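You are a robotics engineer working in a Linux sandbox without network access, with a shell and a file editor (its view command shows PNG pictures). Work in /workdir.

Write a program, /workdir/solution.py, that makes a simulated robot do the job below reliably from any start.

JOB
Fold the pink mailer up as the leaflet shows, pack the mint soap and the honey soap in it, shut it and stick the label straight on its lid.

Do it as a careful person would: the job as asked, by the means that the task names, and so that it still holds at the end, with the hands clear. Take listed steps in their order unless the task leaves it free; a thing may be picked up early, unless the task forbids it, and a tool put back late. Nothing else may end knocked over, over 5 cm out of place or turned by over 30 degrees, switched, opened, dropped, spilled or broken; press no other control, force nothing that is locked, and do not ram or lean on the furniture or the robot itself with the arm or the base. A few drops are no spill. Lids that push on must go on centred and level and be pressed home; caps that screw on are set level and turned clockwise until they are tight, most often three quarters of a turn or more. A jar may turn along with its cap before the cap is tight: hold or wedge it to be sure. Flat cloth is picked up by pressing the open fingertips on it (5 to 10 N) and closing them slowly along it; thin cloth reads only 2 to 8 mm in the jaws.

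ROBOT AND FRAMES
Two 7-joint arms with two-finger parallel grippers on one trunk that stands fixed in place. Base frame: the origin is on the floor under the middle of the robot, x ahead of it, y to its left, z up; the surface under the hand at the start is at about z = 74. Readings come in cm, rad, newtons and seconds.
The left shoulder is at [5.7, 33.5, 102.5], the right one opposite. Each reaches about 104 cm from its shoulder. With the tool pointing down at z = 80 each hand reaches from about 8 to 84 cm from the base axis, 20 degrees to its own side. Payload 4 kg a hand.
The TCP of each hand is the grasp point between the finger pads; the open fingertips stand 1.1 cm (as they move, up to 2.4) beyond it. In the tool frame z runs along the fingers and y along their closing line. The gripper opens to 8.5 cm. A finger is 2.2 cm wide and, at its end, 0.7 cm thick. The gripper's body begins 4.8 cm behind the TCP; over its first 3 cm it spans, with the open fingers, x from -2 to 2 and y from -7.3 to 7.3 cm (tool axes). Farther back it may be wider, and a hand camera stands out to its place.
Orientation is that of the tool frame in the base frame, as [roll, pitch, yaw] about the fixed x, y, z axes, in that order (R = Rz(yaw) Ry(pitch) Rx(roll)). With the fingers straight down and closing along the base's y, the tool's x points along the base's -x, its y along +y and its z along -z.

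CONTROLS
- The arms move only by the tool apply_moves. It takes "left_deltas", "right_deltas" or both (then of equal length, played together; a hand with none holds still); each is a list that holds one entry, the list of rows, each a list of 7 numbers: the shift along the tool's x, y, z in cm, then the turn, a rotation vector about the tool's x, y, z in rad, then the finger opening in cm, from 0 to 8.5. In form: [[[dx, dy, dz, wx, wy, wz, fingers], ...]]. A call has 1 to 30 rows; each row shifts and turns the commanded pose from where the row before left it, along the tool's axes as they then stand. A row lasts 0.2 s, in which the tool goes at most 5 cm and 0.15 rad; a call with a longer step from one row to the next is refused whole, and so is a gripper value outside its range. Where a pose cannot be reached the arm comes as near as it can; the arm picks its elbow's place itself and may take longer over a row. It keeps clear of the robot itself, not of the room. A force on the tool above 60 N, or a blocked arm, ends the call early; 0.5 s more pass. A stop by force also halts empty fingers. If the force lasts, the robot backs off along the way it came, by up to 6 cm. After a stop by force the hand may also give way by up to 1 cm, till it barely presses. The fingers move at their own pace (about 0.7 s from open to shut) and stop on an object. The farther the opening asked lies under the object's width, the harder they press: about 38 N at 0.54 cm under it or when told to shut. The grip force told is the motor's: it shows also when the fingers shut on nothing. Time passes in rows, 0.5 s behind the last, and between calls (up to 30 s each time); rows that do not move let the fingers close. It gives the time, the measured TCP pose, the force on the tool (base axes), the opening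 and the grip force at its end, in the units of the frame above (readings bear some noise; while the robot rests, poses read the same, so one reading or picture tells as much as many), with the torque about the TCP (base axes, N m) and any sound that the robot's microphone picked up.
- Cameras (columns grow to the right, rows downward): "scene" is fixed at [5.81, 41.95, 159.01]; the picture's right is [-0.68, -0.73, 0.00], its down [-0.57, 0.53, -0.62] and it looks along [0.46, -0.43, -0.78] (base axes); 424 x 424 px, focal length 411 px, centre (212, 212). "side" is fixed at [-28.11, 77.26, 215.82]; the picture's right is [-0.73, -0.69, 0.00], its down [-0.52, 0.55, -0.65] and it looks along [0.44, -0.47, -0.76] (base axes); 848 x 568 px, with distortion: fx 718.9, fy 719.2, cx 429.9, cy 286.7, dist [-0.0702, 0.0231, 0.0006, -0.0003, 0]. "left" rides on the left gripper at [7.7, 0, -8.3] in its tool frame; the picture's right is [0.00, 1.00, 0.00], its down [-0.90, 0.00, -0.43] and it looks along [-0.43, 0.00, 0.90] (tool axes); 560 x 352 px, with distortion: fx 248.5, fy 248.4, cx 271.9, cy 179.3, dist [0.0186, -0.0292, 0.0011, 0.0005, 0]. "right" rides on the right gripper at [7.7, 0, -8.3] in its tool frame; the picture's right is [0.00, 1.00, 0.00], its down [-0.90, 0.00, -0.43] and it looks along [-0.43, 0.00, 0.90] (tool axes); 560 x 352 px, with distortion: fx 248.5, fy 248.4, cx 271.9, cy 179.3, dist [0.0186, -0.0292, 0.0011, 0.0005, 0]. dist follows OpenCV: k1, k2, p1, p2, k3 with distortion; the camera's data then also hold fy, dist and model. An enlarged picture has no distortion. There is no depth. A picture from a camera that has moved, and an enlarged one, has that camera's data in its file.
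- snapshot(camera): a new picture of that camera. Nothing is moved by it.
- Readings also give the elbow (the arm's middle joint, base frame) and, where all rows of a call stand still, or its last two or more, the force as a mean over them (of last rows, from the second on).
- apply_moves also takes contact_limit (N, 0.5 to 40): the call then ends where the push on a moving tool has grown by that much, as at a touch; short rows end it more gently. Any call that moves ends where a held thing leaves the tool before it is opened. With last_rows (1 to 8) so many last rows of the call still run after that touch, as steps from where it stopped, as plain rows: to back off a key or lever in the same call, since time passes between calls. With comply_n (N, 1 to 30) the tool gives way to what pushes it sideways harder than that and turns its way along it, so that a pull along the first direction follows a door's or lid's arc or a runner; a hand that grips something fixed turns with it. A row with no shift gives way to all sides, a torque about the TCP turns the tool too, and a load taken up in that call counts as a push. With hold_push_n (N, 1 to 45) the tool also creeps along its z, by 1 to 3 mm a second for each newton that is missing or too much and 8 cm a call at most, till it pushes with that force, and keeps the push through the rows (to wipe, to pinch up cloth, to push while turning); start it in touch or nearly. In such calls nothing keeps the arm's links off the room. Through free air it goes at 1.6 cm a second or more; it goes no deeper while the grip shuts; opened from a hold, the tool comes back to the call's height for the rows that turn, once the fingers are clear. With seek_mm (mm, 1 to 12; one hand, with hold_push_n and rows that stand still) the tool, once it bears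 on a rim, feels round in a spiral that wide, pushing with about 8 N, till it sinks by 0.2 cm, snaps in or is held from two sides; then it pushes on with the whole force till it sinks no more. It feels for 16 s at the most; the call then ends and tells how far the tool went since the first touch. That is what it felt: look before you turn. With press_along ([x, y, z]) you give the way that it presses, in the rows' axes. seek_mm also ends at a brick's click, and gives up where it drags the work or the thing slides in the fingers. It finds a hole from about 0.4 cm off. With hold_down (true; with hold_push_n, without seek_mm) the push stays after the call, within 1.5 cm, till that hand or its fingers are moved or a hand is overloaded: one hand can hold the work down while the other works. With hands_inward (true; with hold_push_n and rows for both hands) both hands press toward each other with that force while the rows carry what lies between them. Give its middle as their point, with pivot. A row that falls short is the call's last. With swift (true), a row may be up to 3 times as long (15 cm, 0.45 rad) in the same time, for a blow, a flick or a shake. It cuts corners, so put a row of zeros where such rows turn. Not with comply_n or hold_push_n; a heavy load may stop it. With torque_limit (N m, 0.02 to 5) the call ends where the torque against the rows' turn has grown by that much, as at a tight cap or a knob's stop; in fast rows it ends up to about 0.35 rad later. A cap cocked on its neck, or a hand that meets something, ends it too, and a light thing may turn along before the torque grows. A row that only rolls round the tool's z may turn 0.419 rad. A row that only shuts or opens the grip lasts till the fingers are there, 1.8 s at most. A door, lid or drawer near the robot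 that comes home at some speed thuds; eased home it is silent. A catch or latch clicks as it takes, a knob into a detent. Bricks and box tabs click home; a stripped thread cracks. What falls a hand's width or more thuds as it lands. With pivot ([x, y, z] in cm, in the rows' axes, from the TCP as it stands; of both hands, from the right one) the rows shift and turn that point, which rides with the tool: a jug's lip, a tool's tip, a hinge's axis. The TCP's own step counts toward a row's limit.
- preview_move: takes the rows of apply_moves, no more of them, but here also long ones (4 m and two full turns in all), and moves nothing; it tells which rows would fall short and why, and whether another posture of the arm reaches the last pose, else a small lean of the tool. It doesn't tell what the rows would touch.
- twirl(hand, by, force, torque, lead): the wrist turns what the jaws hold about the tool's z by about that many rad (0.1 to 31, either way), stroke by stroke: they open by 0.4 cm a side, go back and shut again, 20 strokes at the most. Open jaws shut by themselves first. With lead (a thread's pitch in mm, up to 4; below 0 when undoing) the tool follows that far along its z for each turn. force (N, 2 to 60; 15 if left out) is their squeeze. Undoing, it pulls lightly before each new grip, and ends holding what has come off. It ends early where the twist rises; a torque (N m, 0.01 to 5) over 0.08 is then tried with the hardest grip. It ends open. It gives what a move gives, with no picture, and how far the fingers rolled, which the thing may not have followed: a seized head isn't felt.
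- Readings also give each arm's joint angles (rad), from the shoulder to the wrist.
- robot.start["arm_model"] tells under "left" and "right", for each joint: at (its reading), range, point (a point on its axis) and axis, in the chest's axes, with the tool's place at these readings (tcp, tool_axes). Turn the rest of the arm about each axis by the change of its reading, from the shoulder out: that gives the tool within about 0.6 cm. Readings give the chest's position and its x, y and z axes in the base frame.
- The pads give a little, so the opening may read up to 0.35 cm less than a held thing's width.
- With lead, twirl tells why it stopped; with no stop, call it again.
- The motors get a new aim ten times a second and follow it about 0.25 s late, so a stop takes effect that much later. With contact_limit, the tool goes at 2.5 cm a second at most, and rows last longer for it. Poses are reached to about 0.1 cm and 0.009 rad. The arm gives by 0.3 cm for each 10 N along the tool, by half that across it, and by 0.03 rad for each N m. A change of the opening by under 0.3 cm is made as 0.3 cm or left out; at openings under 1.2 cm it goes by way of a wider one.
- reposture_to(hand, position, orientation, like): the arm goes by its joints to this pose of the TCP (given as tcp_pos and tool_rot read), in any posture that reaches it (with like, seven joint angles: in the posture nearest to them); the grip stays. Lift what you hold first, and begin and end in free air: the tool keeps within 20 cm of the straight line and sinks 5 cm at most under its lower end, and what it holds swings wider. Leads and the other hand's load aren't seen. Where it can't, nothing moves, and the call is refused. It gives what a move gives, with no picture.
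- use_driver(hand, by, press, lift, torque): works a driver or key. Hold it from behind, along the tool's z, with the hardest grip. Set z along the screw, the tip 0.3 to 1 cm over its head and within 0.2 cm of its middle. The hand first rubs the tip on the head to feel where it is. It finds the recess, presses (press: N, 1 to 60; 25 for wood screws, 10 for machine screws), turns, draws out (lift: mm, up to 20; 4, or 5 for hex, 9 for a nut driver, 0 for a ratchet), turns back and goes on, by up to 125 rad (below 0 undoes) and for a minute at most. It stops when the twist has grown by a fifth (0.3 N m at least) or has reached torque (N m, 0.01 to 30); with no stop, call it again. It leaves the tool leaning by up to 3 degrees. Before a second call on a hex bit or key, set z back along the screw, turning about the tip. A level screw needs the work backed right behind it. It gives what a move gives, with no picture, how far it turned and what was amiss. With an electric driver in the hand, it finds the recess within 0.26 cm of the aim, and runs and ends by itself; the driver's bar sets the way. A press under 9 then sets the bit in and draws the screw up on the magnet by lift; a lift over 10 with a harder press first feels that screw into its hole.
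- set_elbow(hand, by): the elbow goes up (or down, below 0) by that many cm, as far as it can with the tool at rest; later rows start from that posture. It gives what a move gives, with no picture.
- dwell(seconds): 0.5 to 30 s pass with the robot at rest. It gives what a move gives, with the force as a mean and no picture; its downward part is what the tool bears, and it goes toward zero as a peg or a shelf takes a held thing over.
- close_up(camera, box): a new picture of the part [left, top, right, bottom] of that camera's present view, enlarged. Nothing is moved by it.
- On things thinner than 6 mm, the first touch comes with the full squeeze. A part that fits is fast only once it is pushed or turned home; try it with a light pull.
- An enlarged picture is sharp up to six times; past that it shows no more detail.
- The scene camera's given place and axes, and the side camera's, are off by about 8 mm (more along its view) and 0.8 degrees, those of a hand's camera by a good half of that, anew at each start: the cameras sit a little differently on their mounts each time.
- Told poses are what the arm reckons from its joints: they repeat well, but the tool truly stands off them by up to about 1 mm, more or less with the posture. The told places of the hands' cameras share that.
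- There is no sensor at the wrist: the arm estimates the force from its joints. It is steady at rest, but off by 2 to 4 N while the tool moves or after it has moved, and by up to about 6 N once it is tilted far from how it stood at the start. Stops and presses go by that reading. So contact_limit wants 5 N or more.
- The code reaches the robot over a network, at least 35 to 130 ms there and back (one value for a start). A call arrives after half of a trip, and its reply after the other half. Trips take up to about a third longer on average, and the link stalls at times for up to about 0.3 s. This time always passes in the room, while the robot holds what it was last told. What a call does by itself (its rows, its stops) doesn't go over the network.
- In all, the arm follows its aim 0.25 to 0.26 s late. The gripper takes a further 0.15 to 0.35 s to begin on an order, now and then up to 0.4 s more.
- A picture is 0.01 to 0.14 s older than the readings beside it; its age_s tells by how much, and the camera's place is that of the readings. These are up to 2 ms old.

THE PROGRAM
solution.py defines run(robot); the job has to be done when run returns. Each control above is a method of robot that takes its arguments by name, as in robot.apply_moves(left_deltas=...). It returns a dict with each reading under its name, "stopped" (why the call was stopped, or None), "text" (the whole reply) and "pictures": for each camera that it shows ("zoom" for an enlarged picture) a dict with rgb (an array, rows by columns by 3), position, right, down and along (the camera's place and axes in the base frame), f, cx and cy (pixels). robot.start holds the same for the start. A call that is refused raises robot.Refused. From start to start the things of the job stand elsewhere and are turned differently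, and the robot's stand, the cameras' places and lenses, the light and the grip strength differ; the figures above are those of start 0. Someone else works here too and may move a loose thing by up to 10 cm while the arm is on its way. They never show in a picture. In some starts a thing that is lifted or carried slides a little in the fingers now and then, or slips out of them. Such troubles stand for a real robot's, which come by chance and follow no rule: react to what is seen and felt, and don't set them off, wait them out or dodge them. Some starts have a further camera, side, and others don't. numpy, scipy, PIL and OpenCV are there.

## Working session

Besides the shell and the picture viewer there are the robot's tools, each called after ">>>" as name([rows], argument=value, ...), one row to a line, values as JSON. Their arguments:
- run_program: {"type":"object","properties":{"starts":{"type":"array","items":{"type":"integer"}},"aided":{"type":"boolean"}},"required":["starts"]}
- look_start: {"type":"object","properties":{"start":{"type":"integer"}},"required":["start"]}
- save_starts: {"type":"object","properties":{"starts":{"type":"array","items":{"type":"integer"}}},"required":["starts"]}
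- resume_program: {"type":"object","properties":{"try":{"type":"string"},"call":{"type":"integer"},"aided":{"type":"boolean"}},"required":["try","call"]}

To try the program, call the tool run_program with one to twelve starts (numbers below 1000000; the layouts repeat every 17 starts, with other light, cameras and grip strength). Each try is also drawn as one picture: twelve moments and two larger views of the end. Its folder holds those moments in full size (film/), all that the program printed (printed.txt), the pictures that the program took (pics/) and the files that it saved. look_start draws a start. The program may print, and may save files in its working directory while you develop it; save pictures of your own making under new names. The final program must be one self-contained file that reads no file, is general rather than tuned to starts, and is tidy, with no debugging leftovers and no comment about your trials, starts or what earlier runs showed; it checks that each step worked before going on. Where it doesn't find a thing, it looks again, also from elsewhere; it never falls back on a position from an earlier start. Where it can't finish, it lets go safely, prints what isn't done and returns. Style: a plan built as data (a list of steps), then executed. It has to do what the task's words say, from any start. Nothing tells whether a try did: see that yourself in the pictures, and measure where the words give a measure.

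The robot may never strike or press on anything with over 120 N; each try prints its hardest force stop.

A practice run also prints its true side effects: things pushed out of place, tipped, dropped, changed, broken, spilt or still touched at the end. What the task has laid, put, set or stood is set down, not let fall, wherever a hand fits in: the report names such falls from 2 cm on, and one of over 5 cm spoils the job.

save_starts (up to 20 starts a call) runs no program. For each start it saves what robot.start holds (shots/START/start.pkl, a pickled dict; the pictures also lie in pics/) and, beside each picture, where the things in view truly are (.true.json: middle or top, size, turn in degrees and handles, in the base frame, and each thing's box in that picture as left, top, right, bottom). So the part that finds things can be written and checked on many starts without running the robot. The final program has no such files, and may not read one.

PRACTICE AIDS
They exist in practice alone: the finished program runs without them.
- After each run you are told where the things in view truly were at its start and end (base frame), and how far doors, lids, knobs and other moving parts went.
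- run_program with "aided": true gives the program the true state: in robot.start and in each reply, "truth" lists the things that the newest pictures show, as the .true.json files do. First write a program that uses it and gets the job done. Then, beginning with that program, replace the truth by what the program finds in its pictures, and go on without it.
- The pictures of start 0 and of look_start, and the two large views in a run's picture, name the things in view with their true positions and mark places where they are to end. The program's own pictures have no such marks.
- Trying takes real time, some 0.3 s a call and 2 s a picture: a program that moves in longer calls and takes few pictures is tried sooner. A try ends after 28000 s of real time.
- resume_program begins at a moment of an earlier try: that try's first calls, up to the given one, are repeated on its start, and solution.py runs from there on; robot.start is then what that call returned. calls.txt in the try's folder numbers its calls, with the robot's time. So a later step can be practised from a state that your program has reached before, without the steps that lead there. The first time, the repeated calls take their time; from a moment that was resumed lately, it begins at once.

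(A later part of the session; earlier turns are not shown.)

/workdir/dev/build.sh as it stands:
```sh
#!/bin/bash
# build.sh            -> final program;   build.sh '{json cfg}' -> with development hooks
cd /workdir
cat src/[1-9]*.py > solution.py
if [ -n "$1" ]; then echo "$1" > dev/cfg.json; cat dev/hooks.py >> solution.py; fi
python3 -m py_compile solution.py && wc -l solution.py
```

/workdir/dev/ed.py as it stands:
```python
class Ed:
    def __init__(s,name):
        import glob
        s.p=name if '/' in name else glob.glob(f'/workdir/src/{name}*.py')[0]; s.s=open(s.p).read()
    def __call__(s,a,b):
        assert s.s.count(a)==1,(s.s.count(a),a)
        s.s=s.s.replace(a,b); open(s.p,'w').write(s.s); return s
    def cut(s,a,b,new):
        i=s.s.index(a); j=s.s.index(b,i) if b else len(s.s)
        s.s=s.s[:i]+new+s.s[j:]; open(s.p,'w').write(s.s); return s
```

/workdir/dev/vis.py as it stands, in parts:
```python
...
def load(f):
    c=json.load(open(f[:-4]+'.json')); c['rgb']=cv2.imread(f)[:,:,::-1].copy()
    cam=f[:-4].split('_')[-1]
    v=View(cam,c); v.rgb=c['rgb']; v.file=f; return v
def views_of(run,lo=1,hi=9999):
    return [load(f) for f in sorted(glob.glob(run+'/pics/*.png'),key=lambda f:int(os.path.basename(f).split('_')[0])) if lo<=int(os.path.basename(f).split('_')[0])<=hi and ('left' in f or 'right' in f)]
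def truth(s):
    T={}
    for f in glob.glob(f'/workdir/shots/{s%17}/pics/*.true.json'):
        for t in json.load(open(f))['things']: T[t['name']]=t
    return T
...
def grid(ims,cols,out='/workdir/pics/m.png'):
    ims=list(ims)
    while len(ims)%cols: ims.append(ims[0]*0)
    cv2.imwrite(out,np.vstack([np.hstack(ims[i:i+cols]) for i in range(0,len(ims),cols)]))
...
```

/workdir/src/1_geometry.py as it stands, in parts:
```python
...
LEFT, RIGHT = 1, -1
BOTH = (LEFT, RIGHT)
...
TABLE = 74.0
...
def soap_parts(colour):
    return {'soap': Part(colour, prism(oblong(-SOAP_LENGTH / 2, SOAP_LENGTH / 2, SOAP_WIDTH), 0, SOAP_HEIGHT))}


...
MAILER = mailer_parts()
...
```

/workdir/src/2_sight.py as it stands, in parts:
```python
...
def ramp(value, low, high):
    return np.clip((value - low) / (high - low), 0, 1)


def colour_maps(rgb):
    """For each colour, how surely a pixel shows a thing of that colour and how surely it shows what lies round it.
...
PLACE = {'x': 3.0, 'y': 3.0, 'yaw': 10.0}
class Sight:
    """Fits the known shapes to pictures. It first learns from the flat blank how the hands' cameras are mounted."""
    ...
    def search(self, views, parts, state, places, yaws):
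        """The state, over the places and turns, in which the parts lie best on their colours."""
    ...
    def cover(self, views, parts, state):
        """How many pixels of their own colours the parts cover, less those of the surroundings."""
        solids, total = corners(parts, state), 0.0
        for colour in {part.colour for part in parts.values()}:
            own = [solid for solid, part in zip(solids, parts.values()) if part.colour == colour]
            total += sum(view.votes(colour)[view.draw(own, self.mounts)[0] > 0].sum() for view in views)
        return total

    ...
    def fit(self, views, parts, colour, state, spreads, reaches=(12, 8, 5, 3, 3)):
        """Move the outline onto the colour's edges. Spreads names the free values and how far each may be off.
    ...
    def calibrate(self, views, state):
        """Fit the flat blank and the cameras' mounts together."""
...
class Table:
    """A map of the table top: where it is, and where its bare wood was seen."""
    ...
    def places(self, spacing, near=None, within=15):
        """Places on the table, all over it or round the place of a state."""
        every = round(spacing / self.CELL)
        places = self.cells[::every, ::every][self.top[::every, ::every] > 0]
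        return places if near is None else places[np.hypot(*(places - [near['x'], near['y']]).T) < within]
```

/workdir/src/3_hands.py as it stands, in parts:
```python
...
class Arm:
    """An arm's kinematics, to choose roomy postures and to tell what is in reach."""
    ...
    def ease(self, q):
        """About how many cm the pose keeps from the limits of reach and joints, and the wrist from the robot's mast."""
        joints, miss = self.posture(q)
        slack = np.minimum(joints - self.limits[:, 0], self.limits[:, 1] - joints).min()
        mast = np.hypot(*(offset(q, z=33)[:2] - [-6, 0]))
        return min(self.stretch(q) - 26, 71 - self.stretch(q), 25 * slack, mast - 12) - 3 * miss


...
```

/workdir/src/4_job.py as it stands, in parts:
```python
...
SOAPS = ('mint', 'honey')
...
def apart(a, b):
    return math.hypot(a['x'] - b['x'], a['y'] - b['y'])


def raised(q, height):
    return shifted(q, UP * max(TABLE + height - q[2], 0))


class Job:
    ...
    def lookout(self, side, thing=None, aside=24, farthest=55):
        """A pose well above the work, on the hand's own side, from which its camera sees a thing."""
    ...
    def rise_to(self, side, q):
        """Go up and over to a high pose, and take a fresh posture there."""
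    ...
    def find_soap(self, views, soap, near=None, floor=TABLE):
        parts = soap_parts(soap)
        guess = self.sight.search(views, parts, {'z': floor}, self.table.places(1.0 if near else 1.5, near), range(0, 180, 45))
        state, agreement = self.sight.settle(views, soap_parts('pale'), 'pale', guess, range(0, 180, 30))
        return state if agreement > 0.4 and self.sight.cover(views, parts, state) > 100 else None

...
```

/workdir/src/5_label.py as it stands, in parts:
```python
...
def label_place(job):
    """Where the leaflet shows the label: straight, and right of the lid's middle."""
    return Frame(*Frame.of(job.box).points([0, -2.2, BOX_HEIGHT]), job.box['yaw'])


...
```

```bash
cd /workdir && cp -r src dev/src_064 && python3 - <<'EOF'
import sys; sys.path.insert(0,'dev')
from ed import Ed
Ed('2')("washed_out = clipped.mean() > 0.25","washed_out = clipped.mean() > 0.36")(
"    pale = (1 - wood - pink) * ramp(light, -0.4, -0.1)\n","    pale = ramp(smooth[..., 1], 244, 250) if washed_out else (1 - wood - pink) * ramp(light, -0.4, -0.1)\n")(
"'pale': (pale, plain),","'pale': (pale, np.minimum(ground, 1 - pale)),")(
"    Colours are told by their hue, after the wooden table has set the white balance.\n",
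"    Colours are told by their hue, after the wooden table has set the white balance.\n    A washed-out picture still shows outlines, but does not tell the soaps apart.\n")
Ed('4')('''    """Look for a soap where it was last seen, then from other sides."""
    for thing, aside in ((job.soaps[soap], 6), (job.box, 24), (job.soaps[soap], -10)):
        job.rise_to(LEFT, job.lookout(LEFT, thing, aside))
        state = job.find_soap(job.views([LEFT]), soap)
''','''    """Look for a soap where it was last seen, then from other sides and with both cameras."""
    for thing, aside, sides in ((job.soaps[soap], 6, [LEFT]), (job.box, 24, BOTH), (job.soaps[soap], -10, BOTH)):
        job.rise_to(LEFT, job.lookout(LEFT, thing, aside))
        state = job.find_soap(job.views(sides), soap)
''')
EOF
tail -12 dev/vis.py; cat > /tmp/w3.py <<'EOF'
exec(open('/workdir/dev/vis.py').read())
for run,s in (('072_start267',267),('059_start12',12)):
    V=views_of(f'/workdir/runs/{run}'); S=Sight(); V6=V[:6]
    g=S.search(V6,MAILER,{'z':TABLE},Table(V6,{}).places(2.5),range(0,360,10)); box,ag=S.calibrate(V6,g)
    J=object.__new__(Job); J.sight=S; J.table=Table(V6,S.mounts); T=truth(s)
    _f=Sight.settle
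    for soap in SOAPS:
        t=T[soap+' soap']
        sets=[('survey',V6)]+([(os.path.basename(v.file),[v,V6[5]]) for v in V[6:9]]+[('left only',[V[6]])] if s==267 else [])
        for name,views in sets:
            st=J.find_soap(views,soap)
            if st:
                ag=S.fit(views,soap_parts('pale'),'pale',st,PLACE)[1]; st2,ag2=S.fit(views[:1],soap_parts('pale'),'pale',st,PLACE)
                print(run,soap,name,'err %.2f %.2f %.1f ag %.2f cover %.0f | first view ag %.2f d %.2f'%(st['x']-t['centre'][0],st['y']-t['centre'][1],(st['yaw']-t['yaw']+45)%90-45,ag,S.cover(views,soap_parts(soap),st),ag2,apart(st,st2)))
            else: print(run,soap,name,None)
EOF
python3 /tmp/w3.py
```

```text
    calls=[l.split() for l in open(f'/workdir/runs/{run}/calls.txt')]
    k=sum(c[-1] in('snapshot','close_up') for c in calls if int(c[0])<=n)
    total=sum(c[-1] in('snapshot','close_up') for c in calls)
    fs=[f for f in sorted(glob.glob(f'/workdir/runs/{run}/pics/*.png'),key=lambda f:int(os.path.basename(f).split('_')[0])) if not os.path.basename(f).startswith('000')]
    k-=total-len(fs)
    return [load(f) for f in fs[k-count:k]]
def replay_survey(run):
    V=views_of(f'/workdir/runs/{run}')[:6]; S=Sight()
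    g=S.search(V,MAILER,{'z':TABLE},Table(V,{}).places(2.5),range(0,360,10)); box,ag=S.calibrate(V,g)
    T=Table(V,S.mounts); J=object.__new__(Job); J.sight=S; J.table=T; J.box=box
    return J,V,ag
def pic(run,n): return load(glob.glob(f'/workdir/runs/{run}/pics/{n:03d}_*.png')[0])
072_start267 mint survey err -0.04 0.15 -0.0 ag 1.00 cover 1045 | first view ag 1.00 d 0.11
072_start267 mint 016_left.png err -0.08 0.21 0.0 ag 1.00 cover 354 | first view ag 1.00 d 0.01
072_start267 mint 018_left.png err -0.09 0.17 0.3 ag 1.00 cover 354 | first view ag 1.00 d 0.01
072_start267 mint 020_left.png err -0.05 0.30 -0.3 ag 1.00 cover 351 | first view ag 1.00 d 0.08
072_start267 mint left only None
072_start267 honey survey err 0.25 0.14 -3.0 ag 0.57 cover 1221 | first view ag 0.73 d 0.16
072_start267 honey 016_left.png err 0.32 0.09 1.2 ag 0.73 cover 439 | first view ag 0.81 d 0.06
072_start267 honey 018_left.png err 0.28 0.10 -4.7 ag 0.60 cover 438 | first view ag 0.58 d 0.06
072_start267 honey 020_left.png err 0.35 0.48 6.2 ag 0.49 cover 437 | first view ag 0.53 d 0.08
072_start267 honey left only None
059_start12 mint survey err -0.08 -0.11 1.2 ag 0.85 cover 1610 | first view ag 1.00 d 0.11
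059_start12 honey survey err -0.00 -0.10 1.7 ag 0.62 cover 1444 | first view ag 0.83 d 0.17
```

```bash
cd /workdir && dev/build.sh '{}' && cat dev/sum.sh
```

```text
1656 solution.py
#!/bin/bash
# sum.sh RUNPREFIX : summary of hooked runs
for d in /workdir/runs/$1*; do echo "== $(basename $d): peaks $(grep 'peak' $d/log.txt | awk '{printf "%s ", $2}')"
echo "   min glance $(grep glance@ $d/log.txt | awk '{print $3}' | sort -n | head -2 | tr '\n' ' ') max d $(grep glance@ $d/log.txt | awk '{print $5}' | sort -n | tail -2| tr '\n' ' ') min look $(grep look@ $d/log.txt | sed 's/.* ag //' | awk '{print $1}' | sort -n | head -2| tr '\n' ' ') straighten $(grep -c straighten $d/log.txt)"
grep '^  packed\|^  edge\|^  hand' $d/log.txt | cut -c1-120; grep '^  label' $d/log.txt | tail -1; done
```

>>> run_program(starts=[267,12], aided=true)

```text
start 267: the program ran to its end; ended at 680 s after 395 calls; force stops 0; side effects: none; picture: runs/073_start267/film.png
truly, at the start (base frame, cm): pink mailer middle [50.7, 1.3, 74.1], turned 178.0 degrees; mint soap middle [51.0, 21.1, 75.0], turned -113.0 degrees; pink mailer inside top [50.7, 0.9, 74.2], turned 178.0 degrees; honey soap middle [63.9, 22.3, 75.0], turned -167.0 degrees; label middle [58.9, -34.9, 81.5], turned -92.0 degrees; pink mailer tuck flap middle [50.0, -21.2, 74.1], turned to -0.0 degrees (shut 90.0, open 0.0); pink mailer lid middle [50.2, -13.9, 74.1], turned to -0.0 degrees (shut 90.0, open 0.0); pink mailer front wall middle [50.9, 9.0, 74.1], turned to 0.0 degrees (shut 90.0, open 0.0); pink mailer right lid wing middle [39.9, -13.7, 74.1], turned to 0.0 degrees (shut 90.0, open 0.0); label stand middle [62.4, -35.0, 77.7], turned -92.0 degrees; pink mailer left lid wing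 middle [60.5, -14.4, 74.1], turned to 0.0 degrees (shut 90.0, open 0.0); pink mailer right front ear middle [39.9, 9.2, 74.1], turned to -0.0 degrees (shut 90.0, open 0.0); pink mailer left front ear middle [61.9, 8.5, 74.1], turned to -0.0 degrees (shut 90.0, open 0.0); pink mailer back wall middle [50.4, -6.4, 74.1], turned to -0.0 degrees (shut 90.0, open 0.0); pink mailer right back ear middle [39.5, -5.8, 74.1], turned to 0.0 degrees (shut 90.0, open 0.0); pink mailer left back ear middle [61.4, -6.5, 74.1], turned to 0.0 degrees (shut 90.0, open 0.0)
truly, at the end (base frame, cm): pink mailer middle [47.8, 1.0, 74.1], turned -90.0 degrees; mint soap middle [47.9, 5.3, 75.2], turned 178.0 degrees; pink mailer inside top [48.2, 1.0, 74.2], turned -90.0 degrees; honey soap middle [61.7, 32.3, 75.0], turned -150.0 degrees; label middle [58.9, -34.9, 81.5], turned -92.0 degrees; pink mailer left lid wing middle [52.6, 11.3, 84.6], turned to 0.1 degrees (shut 90.0, open 0.0); pink mailer right lid wing middle [52.8, -9.3, 84.6], turned to 0.1 degrees (shut 90.0, open 0.0); pink mailer tuck flap middle [52.7, 1.0, 91.8], turned to 0.5 degrees (shut 90.0, open 0.0); pink mailer left wall top middle [47.7, 9.9, 79.7], turned to 88.4 degrees (shut 90.0, open 0.0); pink mailer right wall top middle [47.8, -7.9, 79.7], turned to 88.0 degrees (shut 90.0, open 0.0); pink mailer left outer wall middle [47.7, 10.1, 76.9], turned to 89.5 degrees (shut 90.0, open 0.0); pink mailer right outer wall middle [47.8, -8.1, 76.9], turned to 89.5 degrees (shut 90.0, open 0.0); pink mailer left back ear middle [50.5, 9.9, 76.8], turned to 89.4 degrees (shut 90.0, open 0.0); pink mailer right back ear middle [50.6, -7.9, 76.8], turned to 89.4 degrees (shut 90.0, open 0.0); pink mailer left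 inner wall middle [47.7, 9.6, 77.0], turned to 90.9 degrees (shut 90.0, open 0.0); pink mailer right inner wall middle [47.8, -7.6, 77.0], turned to 91.2 degrees (shut 90.0, open 0.0)
truly, parts that move: pink mailer tuck flap turns from 90 (shut) to 0 (open) degrees: -0 at the start, -0 to 0.6 on the way, 0.5 at the end; pink mailer lid turns from 90 (shut) to 0 (open) degrees: -0 at the start, -0.2 to 9.5 on the way, 1.1 at the end; pink mailer front wall turns from 90 (shut) to 0 (open) degrees: 0 at the start, 0 to 141 on the way, 89.2 at the end; pink mailer right lid wing turns from 90 (shut) to 0 (open) degrees: 0 at the start, 0 to 0.1 on the way, 0.1 at the end; pink mailer left lid wing turns from 90 (shut) to 0 (open) degrees: 0 at the start, 0 to 0.1 on the way, 0.1 at the end; pink mailer right front ear turns from 90 (shut) to 0 (open) degrees: -0 at the start, -6.8 to 159.1 on the way, 89.4 at the end; pink mailer left front ear turns from 90 (shut) to 0 (open) degrees: -0 at the start, -6.8 to 161.3 on the way, 89.4 at the end; pink mailer back wall turns from 90 (shut) to 0 (open) degrees: -0 at the start, -0.1 to 150.4 on the way, 89.2 at the end
move the mint soap out of the way: the mint soap is not in the hand
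pack the honey soap: the honey soap is not to be seen
pack the honey soap: the honey soap is not to be seen
pack the honey soap: the honey soap is not to be seen
pack the honey soap: the honey soap is not to be seen
FAILED pack the honey soap

start 12: the program ran to its end; ended at 840 s after 475 calls; force stops 0; side effects: none; picture: runs/073_start12/film.png
truly, at the start (base frame, cm): pink mailer middle [50.7, 1.3, 74.1], turned 178.0 degrees; mint soap middle [51.0, 21.1, 75.0], turned -113.0 degrees; pink mailer inside top [50.7, 0.9, 74.2], turned 178.0 degrees; honey soap middle [63.9, 22.3, 75.0], turned -167.0 degrees; label middle [58.9, -34.9, 81.5], turned -92.0 degrees; pink mailer right lid wing middle [39.9, -13.7, 74.1], turned to 0.0 degrees (shut 90.0, open 0.0); pink mailer lid middle [50.2, -14.0, 74.1], turned to -0.0 degrees (shut 90.0, open 0.0); pink mailer tuck flap middle [50.0, -21.2, 74.1], turned to -0.0 degrees (shut 90.0, open 0.0); pink mailer right back ear middle [39.5, -5.9, 74.1], turned to 0.0 degrees (shut 90.0, open 0.0); pink mailer back wall middle [50.4, -6.4, 74.1], turned to -0.0 degrees (shut 90.0, open 0.0); pink mailer left lid wing middle [60.5, -14.4, 74.1], turned to 0.0 degrees (shut 90.0, open 0.0); pink mailer right outer wall middle [38.8, 1.7, 74.1], turned to -0.0 degrees (shut 90.0, open 0.0); pink mailer front wall middle [50.9, 9.0, 74.1], turned to 0.0 degrees (shut 90.0, open 0.0); pink mailer right wall top middle [35.7, 1.8, 74.1], turned to -0.0 degrees (shut 90.0, open 0.0); pink mailer right front ear middle [39.9, 9.2, 74.1], turned to -0.0 degrees (shut 90.0, open 0.0); pink mailer left back ear middle [61.4, -6.5, 74.1], turned to 0.0 degrees (shut 90.0, open 0.0)
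truly, at the end (base frame, cm): pink mailer middle [48.6, 1.0, 74.1], turned -91.0 degrees; mint soap middle [49.0, 5.5, 75.2], turned 177.0 degrees; pink mailer inside top [49.0, 1.0, 74.2], turned -91.0 degrees; honey soap middle [48.7, -1.0, 75.2], turned 179.0 degrees; label middle [48.5, -1.0, 79.7], turned -93.0 degrees; pink mailer left wall top middle [48.8, 9.9, 79.7], turned to 89.0 degrees (shut 90.0, open 0.0); pink mailer right wall top middle [48.5, -7.9, 79.7], turned to 88.7 degrees (shut 90.0, open 0.0); pink mailer left outer wall middle [48.8, 10.1, 76.9], turned to 89.5 degrees (shut 90.0, open 0.0); pink mailer left lid wing middle [48.8, 9.3, 77.4], turned to 88.9 degrees (shut 90.0, open 0.0); pink mailer right outer wall middle [48.5, -8.1, 76.9], turned to 89.5 degrees (shut 90.0, open 0.0); pink mailer right lid wing middle [48.5, -7.3, 77.4], turned to 88.9 degrees (shut 90.0, open 0.0); pink mailer right back ear middle [51.2, -7.9, 76.7], turned to 89.4 degrees (shut 90.0, open 0.0); pink mailer left back ear middle [51.6, 9.8, 76.7], turned to 89.4 degrees (shut 90.0, open 0.0); pink mailer left inner wall middle [48.8, 9.6, 77.0], turned to 90.3 degrees (shut 90.0, open 0.0); pink mailer right inner wall middle [48.5, -7.6, 77.0], turned to 90.5 degrees (shut 90.0, open 0.0); label stand middle [62.4, -35.0, 77.7], turned -92.0 degrees
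truly, parts that move: pink mailer right lid wing turns from 90 (shut) to 0 (open) degrees: 0 at the start, 0 to 166.7 on the way, 88.9 at the end; pink mailer lid turns from 90 (shut) to 0 (open) degrees: -0 at the start, -2.4 to 91.5 on the way, 91.5 at the end; pink mailer tuck flap turns from 90 (shut) to 0 (open) degrees: -0 at the start, -0 to 113.1 on the way, 88 at the end; pink mailer right back ear turns from 90 (shut) to 0 (open) degrees: 0 at the start, -25.4 to 156 on the way, 89.4 at the end; pink mailer back wall turns from 90 (shut) to 0 (open) degrees: -0 at the start, -0.1 to 151.1 on the way, 90.9 at the end; pink mailer left lid wing turns from 90 (shut) to 0 (open) degrees: 0 at the start, -0.5 to 165.5 on the way, 88.9 at the end; pink mailer right outer wall turns from 90 (shut) to 0 (open) degrees: -0 at the start, -0 to 90 on the way, 89.5 at the end; pink mailer front wall turns from 90 (shut) to 0 (open) degrees: 0 at the start, 0 to 140.4 on the way, 89.4 at the end
    20 t38 park_soap:886 l[2 1 2]g4.24 r[ 1  0 -2]g8.52  box ['stopped in row 7 (left hand): the held thing left the tool; the commanded pose is now the measured one']
move the honey soap out of the way: the honey soap is not in the hand
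FAILED lay the label straight on the lid
```

```bash
cd /workdir && grep -v '^    [0-9 ]' runs/073_start12/log.txt | tail -22 | cut -c1-150; echo; grep -v '^    [0-9 ]' runs/059_start12/log.txt | tail -12 | cut -c1-150; echo;  grep -v '^    [0-9 ]' runs/073_start267/log.txt | sed -n '4,16p;$p' | cut -c1-150; grep -n 'soap_in_hand' runs/073_start267/log.txt | head -12 | cut -c1-130; ls runs/073_start267/pics | grep png | tail -12; ls runs/073_start12/pics | grep png | tail -8
```

```text
STEP 16 call 415 t753 shut the lid
  glance@420 ag 0.96 d 0.14 -0.0 mailer
  look@430 (48.6 1.0 -1.0) ag 1.00 err 0.02 0.04 -0.0 F90/? B90/? L88/? T90/? lfe90/? lbe90/89 lo90/90 lt90/89 li90/90 lw83/89 rfe90/? rbe90/89 ro90/9
  peak 7
STEP 17 call 430 t785 take the label
  hand (1, 68)
  glance@436 ag 1.00 d 0.02 0.6 label
  peak 4
STEP 18 call 443 t810 lay the label straight on the lid
  look@445 (48.7 1.2 -1.5) ag 0.79 err 0.11 0.16 -0.5 F89/89 B90/91 L88/91 T90/88 lfe90/89 lbe90/? lo90/90 lt90/89 li90/90 lw83/89 rfe90/? rbe90/? ro9
  glance@449 ag 0.92 d 0.17 0.5 mailer
  edge@449 0.18 0.17 -1.0 ag 0.83 roll 0 true label [ 0.3 -2.1  7.2] yaw -1.0 tilt 19
  look@461 (48.6 1.1 -1.0) ag 1.00 err 0.04 0.07 0.0 F90/? B89/? L85/? T88/? lfe90/? lbe90/89 lo90/90 lt90/89 li90/90 lw83/89 rfe90/? rbe90/89 ro90/90
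  label [-0.  -1.9  5.7] yaw -4.1 ag 0.50 true label [-0.1 -2.   5.7] yaw -2.0 tilt 2
  look@465 (48.7 1.1 -1.0) ag 1.00 err 0.05 0.06 -0.0 F90/? B90/? L85/? T88/? lfe90/? lbe90/89 lo90/90 lt90/89 li90/90 lw83/89 rfe90/? rbe90/89 ro90/9
  label [ 0.  -1.9  5.7] yaw -3.4 ag 0.49 true label [-0.1 -2.   5.7] yaw -2.0 tilt 2
  look@469 (48.7 1.0 -1.0) ag 1.00 err 0.06 0.05 -0.0 F90/? B90/? L85/? T88/? lfe90/? lbe90/89 lo90/90 lt90/89 li90/90 lw83/89 rfe90/? rbe90/89 ro90/9
  label [ 0.  -1.9  5.7] yaw -3.7 ag 0.49 true label [-0.1 -2.   5.7] yaw -2.0 tilt 2
  look@473 (48.7 1.1 -1.0) ag 1.00 err 0.06 0.05 0.0 F90/? B90/? L85/? T88/? lfe90/? lbe90/89 lo90/90 lt90/89 li90/90 lw83/89 rfe90/? rbe90/89 ro90/90
  label [ 0.  -1.9  5.7] yaw -3.6 ag 0.49 true label [-0.1 -2.   5.7] yaw -2.0 tilt 2
  peak 7
FAILED lay the label straight on the lid

STEP 19 call 448 t812 press the label on
  glance@453 ag 0.91 d 0.04 -0.1 mailer
  look@467 (48.9 1.0 -0.3) ag 1.00 err 0.06 0.07 -0.3 F90/? B90/? L85/? T88/? lfe90/? lbe90/89 lo90/90 lt90/88 li90/91 lw83/89 rfe90/? rbe90/89 ro90/9
  label [ 0.1 -1.9  5.7] yaw -2.5 ag 0.49 true label [ 0.  -2.   5.6] yaw -1.0 tilt 3
  glance@474 ag 0.91 d 0.03 -0.1 mailer
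  look@488 (48.9 1.0 -0.3) ag 1.00 err 0.07 0.11 -0.3 F90/? B90/? L84/? T88/? lfe90/? lbe90/89 lo90/90 lt90/88 li90/91 lw83/89 rfe90/? rbe90/89 ro90/9
  label [ 0.1 -1.9  5.7] yaw -2.4 ag 0.49 true label [ 0.  -2.   5.6] yaw -1.0 tilt 3
  glance@495 ag 0.91 d 0.05 -0.1 mailer
  look@509 (48.9 1.0 -0.3) ag 1.00 err 0.07 0.09 -0.3 F90/? B90/? L84/? T88/? lfe90/? lbe90/89 lo90/90 lt90/88 li90/91 lw83/89 rfe90/? rbe90/89 ro90/9
  label [ 0.1 -2.   5.7] yaw -1.0 ag 0.85 true label [ 0.  -2.   5.6] yaw -1.0 tilt 3
  peak 4
DONE call 511 t934

STEP 1 call 11 t14 move the mint soap out of the way
  glance@19 ag 0.66 d 0.17 0.2 mint soap
  glance@33 ag 0.70 d 0.04 0.8 mint soap
  peak 2
STEP 2 call 46 t76 move the honey soap out of the way
  glance@54 ag 0.65 d 0.52 -1.6 honey soap
  peak 2
STEP 3 call 67 t101 lay the blank straight
  look@70 (50.6 1.4 -91.8) ag 0.97 err -0.09 0.13 0.2 
  glance@77 ag 0.87 d 0.07 0.1 mailer
  look@87 (45.2 1.0 -39.9) ag 0.95 err -0.00 0.04 0.1 
  glance@94 ag 0.91 d 0.07 0.1 mailer
  look@104 (43.4 1.4 -6.7) ag 0.98 err -0.06 0.04 0.3 
FAILED pack the honey soap
5:    18 t37 soap_in_hand:846 l[-1  0  1]g7.00 r[-1 -1  0]g8.52  box[0.1 0.1] -0/0 
7:    20 t38 soap_in_hand:848 l[ 0 -1  0]g7.00 r[-1 -1  0]g8.52  box[0.1 0.1] -0/0 
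13:    32 t59 soap_in_hand:846 l[0 1 0]g7.04 r[-1  0  1]g8.52  box[0.1 0.1] -0/0 
15:    34 t61 soap_in_hand:848 l[-1  0  1]g7.04 r[-1  1  1]g8.52  box[0.1 0.1] -0/0 
25:    53 t85 soap_in_hand:846 l[-1  0  0]g7.00 r[-1  0  2]g8.52  box[0.1 0.1] -0/0 
27:    55 t87 soap_in_hand:848 l[-1 -1  1]g7.00 r[-1  1  0]g8.52  box[0.1 0.1] -0/0 
236:    326 t612 soap_in_hand:846 l[-1  2  1]g7.04 r[-1  0 -1]g8.52 B89 lbe89 lfe89 li91 lo90 lt88 L1 rt88 box[ 0.  -0.1] -1/0 
238:    328 t613 soap_in_hand:848 l[0 0 0]g7.04 r[-1  1 -1]g8.52 B89 F89 lbe89 lfe89 li91 lo90 lt88 rt88 box[ 0.  -0.1] -1/0 
425_right.png
426_left.png
427_right.png
429_left.png
431_left.png
432_right.png
434_left.png
435_right.png
438_left.png
439_right.png
440_left.png
441_right.png
519_left.png
520_right.png
521_left.png
522_right.png
523_left.png
524_right.png
525_left.png
526_right.png
```

```bash
cd /workdir && cat > /tmp/w4.py <<'EOF'
exec(open('/workdir/dev/vis.py').read())
ims=[load('runs/073_start12/pics/'+f).rgb[...,::-1] for f in ('525_left.png','526_right.png')]+[load('runs/073_start267/pics/'+f).rgb[...,::-1] for f in ('431_left.png','432_right.png','434_left.png','429_left.png')]
grid(ims,2)
EOF
python3 /tmp/w4.py; grep -n 'STEP 1[12]' -A14 runs/073_start267/log.txt | grep -v '^[0-9]*-    [0-9]' | cut -c1-120
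```

```text
235:STEP 11 call 319 t602 pack the mint soap
237-  glance@327 ag 0.66 d 0.12 -0.3 mint soap
242-  glance@333 ag 0.87 d 0.06 -0.3 mailer
248-  look@341 (47.8 1.1 0.7) ag 0.97 err 0.01 0.08 0.7 F89/? B90/? lfe90/? lbe90/89 lo90/90 lt90/88 li90/91 rfe90/? rbe
249-  packed 4.3 [0.1 4.2 1.2]
--
251:STEP 12 call 343 t631 pack the honey soap
252-  look@354 (47.8 1.1 0.7) ag 0.97 err 0.03 0.08 0.7 F89/? B90/? lfe90/? lbe90/89 lo90/90 lt90/88 li90/91 rfe90/? rbe
253-  look@367 (47.8 1.1 0.7) ag 0.97 err 0.01 0.07 0.7 F89/? B90/? lfe90/? lbe90/89 lo90/90 lt90/88 li90/91 rfe90/? rbe
254-  look@380 (47.8 1.1 0.7) ag 0.97 err 0.04 0.06 0.7 F89/? B90/? lfe90/? lbe90/89 lo90/90 lt90/88 li90/91 rfe90/? rbe
255-  look@393 (47.8 1.1 0.8) ag 0.97 err -0.00 0.09 0.8 F89/? B90/? lfe90/? lbe90/89 lo90/90 lt90/88 li90/91 rfe90/? rb
256-  peak 0
257-FAILED pack the honey soap
```

View /workdir/pics/m.png

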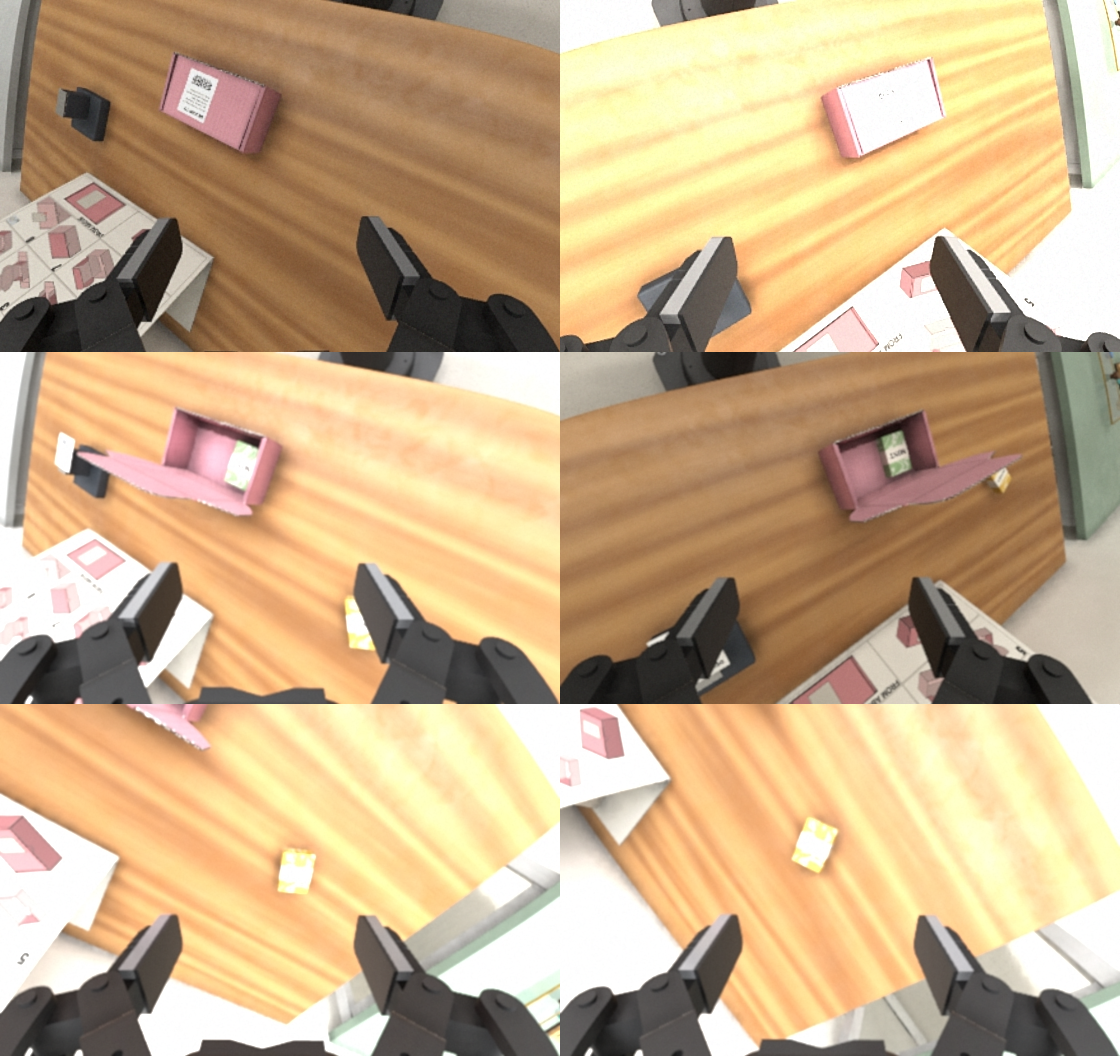

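```bash
cd /workdir && python3 - <<'EOF'
import sys; sys.path.insert(0,'dev')
from ed import Ed
Ed('2')("def colour_maps(rgb):","def colour_maps(rgb, washed_out):")(
"    washed_out = clipped.mean() > 0.36\n","")(
"        self.maps = colour_maps(picture['rgb'])\n","        self.washed_out = bool((picture['rgb'][..., 0] > 248).mean() > 0.36)\n        self.maps = colour_maps(picture['rgb'], self.washed_out)\n")
Ed('4').cut("def see_soap(job, soap):","        if state:\n            job.soaps[soap] = state",'''def peer(job, thing):
    """The right camera's view of a thing on the left, taken from above the mailer."""
    job.rise_to(RIGHT, raised(job.lookout(RIGHT, thing, max(thing['y'] - job.box['y'], 28)), 32))
    views = job.views([RIGHT])
    job.rise_to(RIGHT, job.lookout(RIGHT))
    return views


def see_soap(job, soap):
    """Look for a soap where it was last seen, then from other sides; the right camera helps if the left one is dazzled."""
    for thing, aside in ((job.soaps[soap], 6), (job.box, 24), (job.soaps[soap], -10)):
        job.rise_to(LEFT, job.lookout(LEFT, thing, aside))
        views = job.views([LEFT])
        if views[0].washed_out:
            views += peer(job, job.soaps[soap])
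        state = job.find_soap(views, soap)
''')
Ed('5')('''    views, place = job.views(), label_place(job).state()
''','''    views, place = job.views(), label_place(job).state()
    views = [view for view in views if not view.washed_out] or views
''')
EOF
grep -n "floor=TABLE\|near=None" src/4_job.py; grep -n "find_soap(" src/*.py
cat > /tmp/w5.py <<'EOF'
exec(open('/workdir/dev/vis.py').read())
import pickle
st=pickle.load(open('shots/267/start.pkl','rb')); A=Arm(st,RIGHT); J=object.__new__(Job)
for by in (-3,1,6):
  J.box={'x':48,'y':by}
  for x in (38,45,52,62,68):
    row=[]
    for y in (15,22,32,42,50):
        t={'x':x,'y':y}; q=raised(J.lookout(RIGHT,t,max(y-by,28)),32); row.append('%5.1f'%A.ease(q))
    print(by,x,*row)
import glob
for run in ['072_start267','073_start267','072_start264','072_start256','073_start12','064_start110']:
    for cam in ('left','right'):
        a=[(cv2.imread(f)[...,2]>248).mean() for f in glob.glob(f'runs/{run}/pics/*_{cam}.png')]
        print(run,cam,'%.2f..%.2f'%(min(a),max(a)),end=' | ')
EOF
python3 /tmp/w5.py
```

```text
96:    def find_soap(self, views, soap, near=None, floor=TABLE):
102:    def find_label(self, views, near=None):
src/4_job.py:96:    def find_soap(self, views, soap, near=None, floor=TABLE):
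src/4_job.py:177:            job.soaps = {soap: job.find_soap(views, soap) for soap in SOAPS}
src/4_job.py:240:        state = job.find_soap(views, soap)
-3 38  12.0  14.1  13.9   7.9   2.9
-3 45  11.5  13.9  13.5   7.3   2.1
-3 52   8.5   7.9   9.4  10.1   5.7
-3 62  15.9  15.5  16.9  10.5   4.4
-3 68  15.4  20.3  17.9   8.5   0.9
1 38  12.0  14.1  13.6  12.4   7.2
1 45  11.5  13.9  13.4  12.0   6.6
1 52   8.5   7.9   7.5  10.5   9.4
1 62  15.9  15.5  15.1  16.1   9.7
1 68  15.4  20.3  19.9  16.2   7.8
6 38  12.0  14.1  11.7  14.0  13.2
6 45  11.5  13.9  11.5  13.8  12.9
6 52   8.5   7.9   5.7   7.9  10.4
6 62  15.9  15.5  13.3  15.4  17.2
6 68  15.4  20.3  18.1  20.1  18.6
072_start267 left 0.47..0.79 | 072_start267 right 0.00..0.00 | 073_start267 left 0.44..0.80 | 073_start267 right 0.00..0.00 | 072_start264 left 0.00..0.14 | 072_start264 right 0.00..0.26 | 072_start256 left 0.00..0.29 | 072_start256 right 0.00..0.16 | 073_start12 left 0.00..0.00 | 073_start12 right 0.45..0.86 | 064_start110 left 0.00..0.00 | 064_start110 right 0.00..0.32 | 
```

```bash
cd /workdir && python3 - <<'EOF'
import sys; sys.path.insert(0,'dev')
from ed import Ed
Ed('4')("def find_soap(self, views, soap, near=None, floor=TABLE):","def find_soap(self, views, soap):")(
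"{'z': floor}, self.table.places(1.0 if near else 1.5, near), range(0, 180, 45))","{'z': TABLE}, self.table.places(1.5), range(0, 180, 45))")
Ed('2')("mean() > 0.36)","mean() > 0.38)")
EOF
dev/build.sh '{}'; diff -r dev/src_064 src
```

```text
1668 solution.py
diff -r dev/src_064/2_sight.py src/2_sight.py
9c9
< def colour_maps(rgb):
---
> def colour_maps(rgb, washed_out):
12a13
>     A washed-out picture still shows outlines, but does not tell the soaps apart.
18d18
<     washed_out = clipped.mean() > 0.25
30c30
<     pale = (1 - wood - pink) * ramp(light, -0.4, -0.1)
---
>     pale = ramp(smooth[..., 1], 244, 250) if washed_out else (1 - wood - pink) * ramp(light, -0.4, -0.1)
37c37
<             'pale': (pale, plain), 'white': (white, 1 - white), 'dark': (dark, ground)}
---
>             'pale': (pale, np.minimum(ground, 1 - pale)), 'white': (white, 1 - white), 'dark': (dark, ground)}
56c56,57
<         self.maps = colour_maps(picture['rgb'])
---
>         self.washed_out = bool((picture['rgb'][..., 0] > 248).mean() > 0.38)
>         self.maps = colour_maps(picture['rgb'], self.washed_out)
diff -r dev/src_064/4_job.py src/4_job.py
96c96
<     def find_soap(self, views, soap, near=None, floor=TABLE):
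---
>     def find_soap(self, views, soap):
98c98
<         guess = self.sight.search(views, parts, {'z': floor}, self.table.places(1.0 if near else 1.5, near), range(0, 180, 45))
---
>         guess = self.sight.search(views, parts, {'z': TABLE}, self.table.places(1.5), range(0, 180, 45))
224a225,232
> def peer(job, thing):
>     """The right camera's view of a thing on the left, taken from above the mailer."""
>     job.rise_to(RIGHT, raised(job.lookout(RIGHT, thing, max(thing['y'] - job.box['y'], 28)), 32))
>     views = job.views([RIGHT])
>     job.rise_to(RIGHT, job.lookout(RIGHT))
>     return views
> 
> 
226c234
<     """Look for a soap where it was last seen, then from other sides."""
---
>     """Look for a soap where it was last seen, then from other sides; the right camera helps if the left one is dazzled."""
229c237,240
<         state = job.find_soap(job.views([LEFT]), soap)
---
>         views = job.views([LEFT])
>         if views[0].washed_out:
>             views += peer(job, job.soaps[soap])
>         state = job.find_soap(views, soap)
diff -r dev/src_064/5_label.py src/5_label.py
130a131
>     views = [view for view in views if not view.washed_out] or views
```

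>>> run_program(starts=[267,12], aided=true)

```text
start 267: the program ran to its end; ended at 945 s after 516 calls; force stops 0; side effects: none; picture: runs/074_start267/film.png
truly, at the start (base frame, cm): pink mailer middle [50.7, 1.3, 74.1], turned 178.0 degrees; mint soap middle [51.0, 21.1, 75.0], turned -113.0 degrees; pink mailer inside top [50.7, 0.9, 74.2], turned 178.0 degrees; honey soap middle [63.9, 22.3, 75.0], turned -167.0 degrees; label middle [58.9, -34.9, 81.5], turned -92.0 degrees; pink mailer tuck flap middle [50.0, -21.2, 74.1], turned to -0.0 degrees (shut 90.0, open 0.0); pink mailer lid middle [50.2, -13.9, 74.1], turned to -0.0 degrees (shut 90.0, open 0.0); pink mailer front wall middle [50.9, 9.0, 74.1], turned to 0.0 degrees (shut 90.0, open 0.0); pink mailer right lid wing middle [39.9, -13.7, 74.1], turned to 0.0 degrees (shut 90.0, open 0.0); label stand middle [62.4, -35.0, 77.7], turned -92.0 degrees; pink mailer left lid wing middle [60.5, -14.4, 74.1], turned to 0.0 degrees (shut 90.0, open 0.0); pink mailer right front ear middle [39.9, 9.2, 74.1], turned to -0.0 degrees (shut 90.0, open 0.0); pink mailer left front ear middle [61.9, 8.5, 74.1], turned to -0.0 degrees (shut 90.0, open 0.0); pink mailer back wall middle [50.4, -6.4, 74.1], turned to -0.0 degrees (shut 90.0, open 0.0); pink mailer right back ear middle [39.5, -5.8, 74.1], turned to 0.0 degrees (shut 90.0, open 0.0); pink mailer left back ear middle [61.4, -6.5, 74.1], turned to 0.0 degrees (shut 90.0, open 0.0)
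truly, at the end (base frame, cm): pink mailer middle [48.0, 0.9, 74.1], turned -89.0 degrees; mint soap middle [48.3, 5.5, 75.2], turned 179.0 degrees; label middle [47.9, -1.3, 79.6], turned -91.0 degrees; pink mailer left wall top middle [47.9, 9.8, 79.7], turned to 88.2 degrees (shut 90.0, open 0.0); pink mailer right wall top middle [48.1, -8.0, 79.7], turned to 89.3 degrees (shut 90.0, open 0.0); pink mailer left outer wall middle [47.9, 10.0, 76.9], turned to 89.5 degrees (shut 90.0, open 0.0); pink mailer left lid wing middle [48.0, 9.2, 77.4], turned to 89.0 degrees (shut 90.0, open 0.0); pink mailer right outer wall middle [48.1, -8.2, 76.9], turned to 89.5 degrees (shut 90.0, open 0.0); pink mailer right lid wing middle [48.1, -7.4, 77.4], turned to 89.0 degrees (shut 90.0, open 0.0); pink mailer left back ear middle [50.7, 9.8, 76.7], turned to 89.4 degrees (shut 90.0, open 0.0); pink mailer right back ear middle [50.9, -7.9, 76.7], turned to 89.4 degrees (shut 90.0, open 0.0); pink mailer left inner wall middle [47.9, 9.5, 77.0], turned to 91.0 degrees (shut 90.0, open 0.0); pink mailer right inner wall middle [48.1, -7.7, 77.0], turned to 89.9 degrees (shut 90.0, open 0.0); label stand middle [62.4, -35.0, 77.7], turned -92.0 degrees; pink mailer right front ear middle [45.3, -8.0, 76.7], turned to 89.4 degrees (shut 90.0, open 0.0); pink mailer lid middle [48.1, 0.9, 79.5], turned to 91.5 degrees (shut 90.0, open 0.0)
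truly, parts that move: pink mailer tuck flap turns from 90 (shut) to 0 (open) degrees: -0 at the start, -0 to 113.1 on the way, 88 at the end; pink mailer lid turns from 90 (shut) to 0 (open) degrees: -0 at the start, -2.5 to 91.5 on the way, 91.5 at the end; pink mailer front wall turns from 90 (shut) to 0 (open) degrees: 0 at the start, 0 to 140.2 on the way, 89.5 at the end; pink mailer right lid wing turns from 90 (shut) to 0 (open) degrees: 0 at the start, 0 to 169.2 on the way, 89 at the end; pink mailer left lid wing turns from 90 (shut) to 0 (open) degrees: 0 at the start, -0.5 to 164.9 on the way, 89 at the end; pink mailer right front ear turns from 90 (shut) to 0 (open) degrees: -0 at the start, -5.2 to 160.2 on the way, 89.4 at the end; pink mailer left front ear turns from 90 (shut) to 0 (open) degrees: -0 at the start, -5.2 to 159.1 on the way, 89.4 at the end; pink mailer back wall turns from 90 (shut) to 0 (open) degrees: -0 at the start, -0.1 to 149.6 on the way, 91 at the end
    291 t567 squeeze_wall:1137 l[0 0 2]g0.20 r[-1  2  3]g0.6 ['stopped in row 3 (right hand): the held thing left the tool; the commanded pose is now the measured one']
pack the honey soap: the honey soap is not in the hand
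DONE call 516 t945

start 12: the program ran to its end; ended at 875 s after 487 calls; force stops 0; side effects: none; picture: runs/074_start12/film.png
truly, at the start (base frame, cm): pink mailer middle [50.7, 1.3, 74.1], turned 178.0 degrees; mint soap middle [51.0, 21.1, 75.0], turned -113.0 degrees; pink mailer inside top [50.7, 0.9, 74.2], turned 178.0 degrees; honey soap middle [63.9, 22.3, 75.0], turned -167.0 degrees; label middle [58.9, -34.9, 81.5], turned -92.0 degrees; pink mailer right lid wing middle [39.9, -13.7, 74.1], turned to 0.0 degrees (shut 90.0, open 0.0); pink mailer lid middle [50.2, -14.0, 74.1], turned to -0.0 degrees (shut 90.0, open 0.0); pink mailer tuck flap middle [50.0, -21.2, 74.1], turned to -0.0 degrees (shut 90.0, open 0.0); pink mailer right back ear middle [39.5, -5.9, 74.1], turned to 0.0 degrees (shut 90.0, open 0.0); pink mailer back wall middle [50.4, -6.4, 74.1], turned to -0.0 degrees (shut 90.0, open 0.0); pink mailer left lid wing middle [60.5, -14.4, 74.1], turned to 0.0 degrees (shut 90.0, open 0.0); pink mailer right outer wall middle [38.8, 1.7, 74.1], turned to -0.0 degrees (shut 90.0, open 0.0); pink mailer front wall middle [50.9, 9.0, 74.1], turned to 0.0 degrees (shut 90.0, open 0.0); pink mailer right wall top middle [35.7, 1.8, 74.1], turned to -0.0 degrees (shut 90.0, open 0.0); pink mailer right front ear middle [39.9, 9.2, 74.1], turned to -0.0 degrees (shut 90.0, open 0.0); pink mailer left back ear middle [61.4, -6.5, 74.1], turned to 0.0 degrees (shut 90.0, open 0.0)
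truly, at the end (base frame, cm): pink mailer middle [48.9, 0.9, 74.1], turned -91.0 degrees; mint soap middle [49.2, 5.6, 75.2], turned 174.0 degrees; pink mailer inside top [49.3, 0.9, 74.2], turned -91.0 degrees; honey soap middle [48.9, -1.1, 75.2], turned 179.0 degrees; label middle [48.9, -1.0, 79.6], turned -93.0 degrees; pink mailer right wall top middle [48.7, -8.0, 79.7], turned to 88.7 degrees (shut 90.0, open 0.0); pink mailer left wall top middle [49.0, 9.8, 79.7], turned to 88.6 degrees (shut 90.0, open 0.0); pink mailer right outer wall middle [48.7, -8.2, 76.9], turned to 89.5 degrees (shut 90.0, open 0.0); pink mailer right lid wing middle [48.7, -7.4, 77.4], turned to 89.0 degrees (shut 90.0, open 0.0); pink mailer right back ear middle [51.4, -8.0, 76.7], turned to 89.4 degrees (shut 90.0, open 0.0); pink mailer left outer wall middle [49.0, 10.0, 76.9], turned to 89.5 degrees (shut 90.0, open 0.0); pink mailer left lid wing middle [49.0, 9.2, 77.4], turned to 89.0 degrees (shut 90.0, open 0.0); pink mailer right inner wall middle [48.7, -7.7, 77.0], turned to 90.5 degrees (shut 90.0, open 0.0); label stand middle [62.4, -35.0, 77.7], turned -92.0 degrees; pink mailer left back ear middle [51.8, 9.7, 76.7], turned to 89.4 degrees (shut 90.0, open 0.0); pink mailer left inner wall middle [49.0, 9.5, 77.0], turned to 90.6 degrees (shut 90.0, open 0.0)
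truly, parts that move: pink mailer right lid wing turns from 90 (shut) to 0 (open) degrees: 0 at the start, 0 to 167.1 on the way, 89 at the end; pink mailer lid turns from 90 (shut) to 0 (open) degrees: -0 at the start, -2.7 to 91.5 on the way, 91.5 at the end; pink mailer tuck flap turns from 90 (shut) to 0 (open) degrees: -0 at the start, -0 to 113.2 on the way, 88 at the end; pink mailer right back ear turns from 90 (shut) to 0 (open) degrees: 0 at the start, -22.5 to 156.6 on the way, 89.4 at the end; pink mailer back wall turns from 90 (shut) to 0 (open) degrees: -0 at the start, -0.1 to 150.1 on the way, 91 at the end; pink mailer left lid wing turns from 90 (shut) to 0 (open) degrees: 0 at the start, -0.4 to 165.1 on the way, 89 at the end; pink mailer right outer wall turns from 90 (shut) to 0 (open) degrees: -0 at the start, -0 to 90.3 on the way, 89.5 at the end; pink mailer front wall turns from 90 (shut) to 0 (open) degrees: 0 at the start, 0 to 140.9 on the way, 89.4 at the end
move the mint soap out of the way: the mint soap is not in the hand
    20 t38 lift:600 l[0 0 4]g4.45 r[ 1 -1 -2]g8.52  box[0.1  ['stopped in row 1 (left hand): the held thing left the tool; the commanded pose is now the measured one']
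    298 t567 pack_soap:1191 l[1 1 0]g4.20 r[ 2 -1  0]g8.52 B ['stopped in row 5 (left hand): the held thing left the tool; the commanded pose is now the measured one']
pack the mint soap: the mint soap is not in the hand
DONE call 487 t875
```

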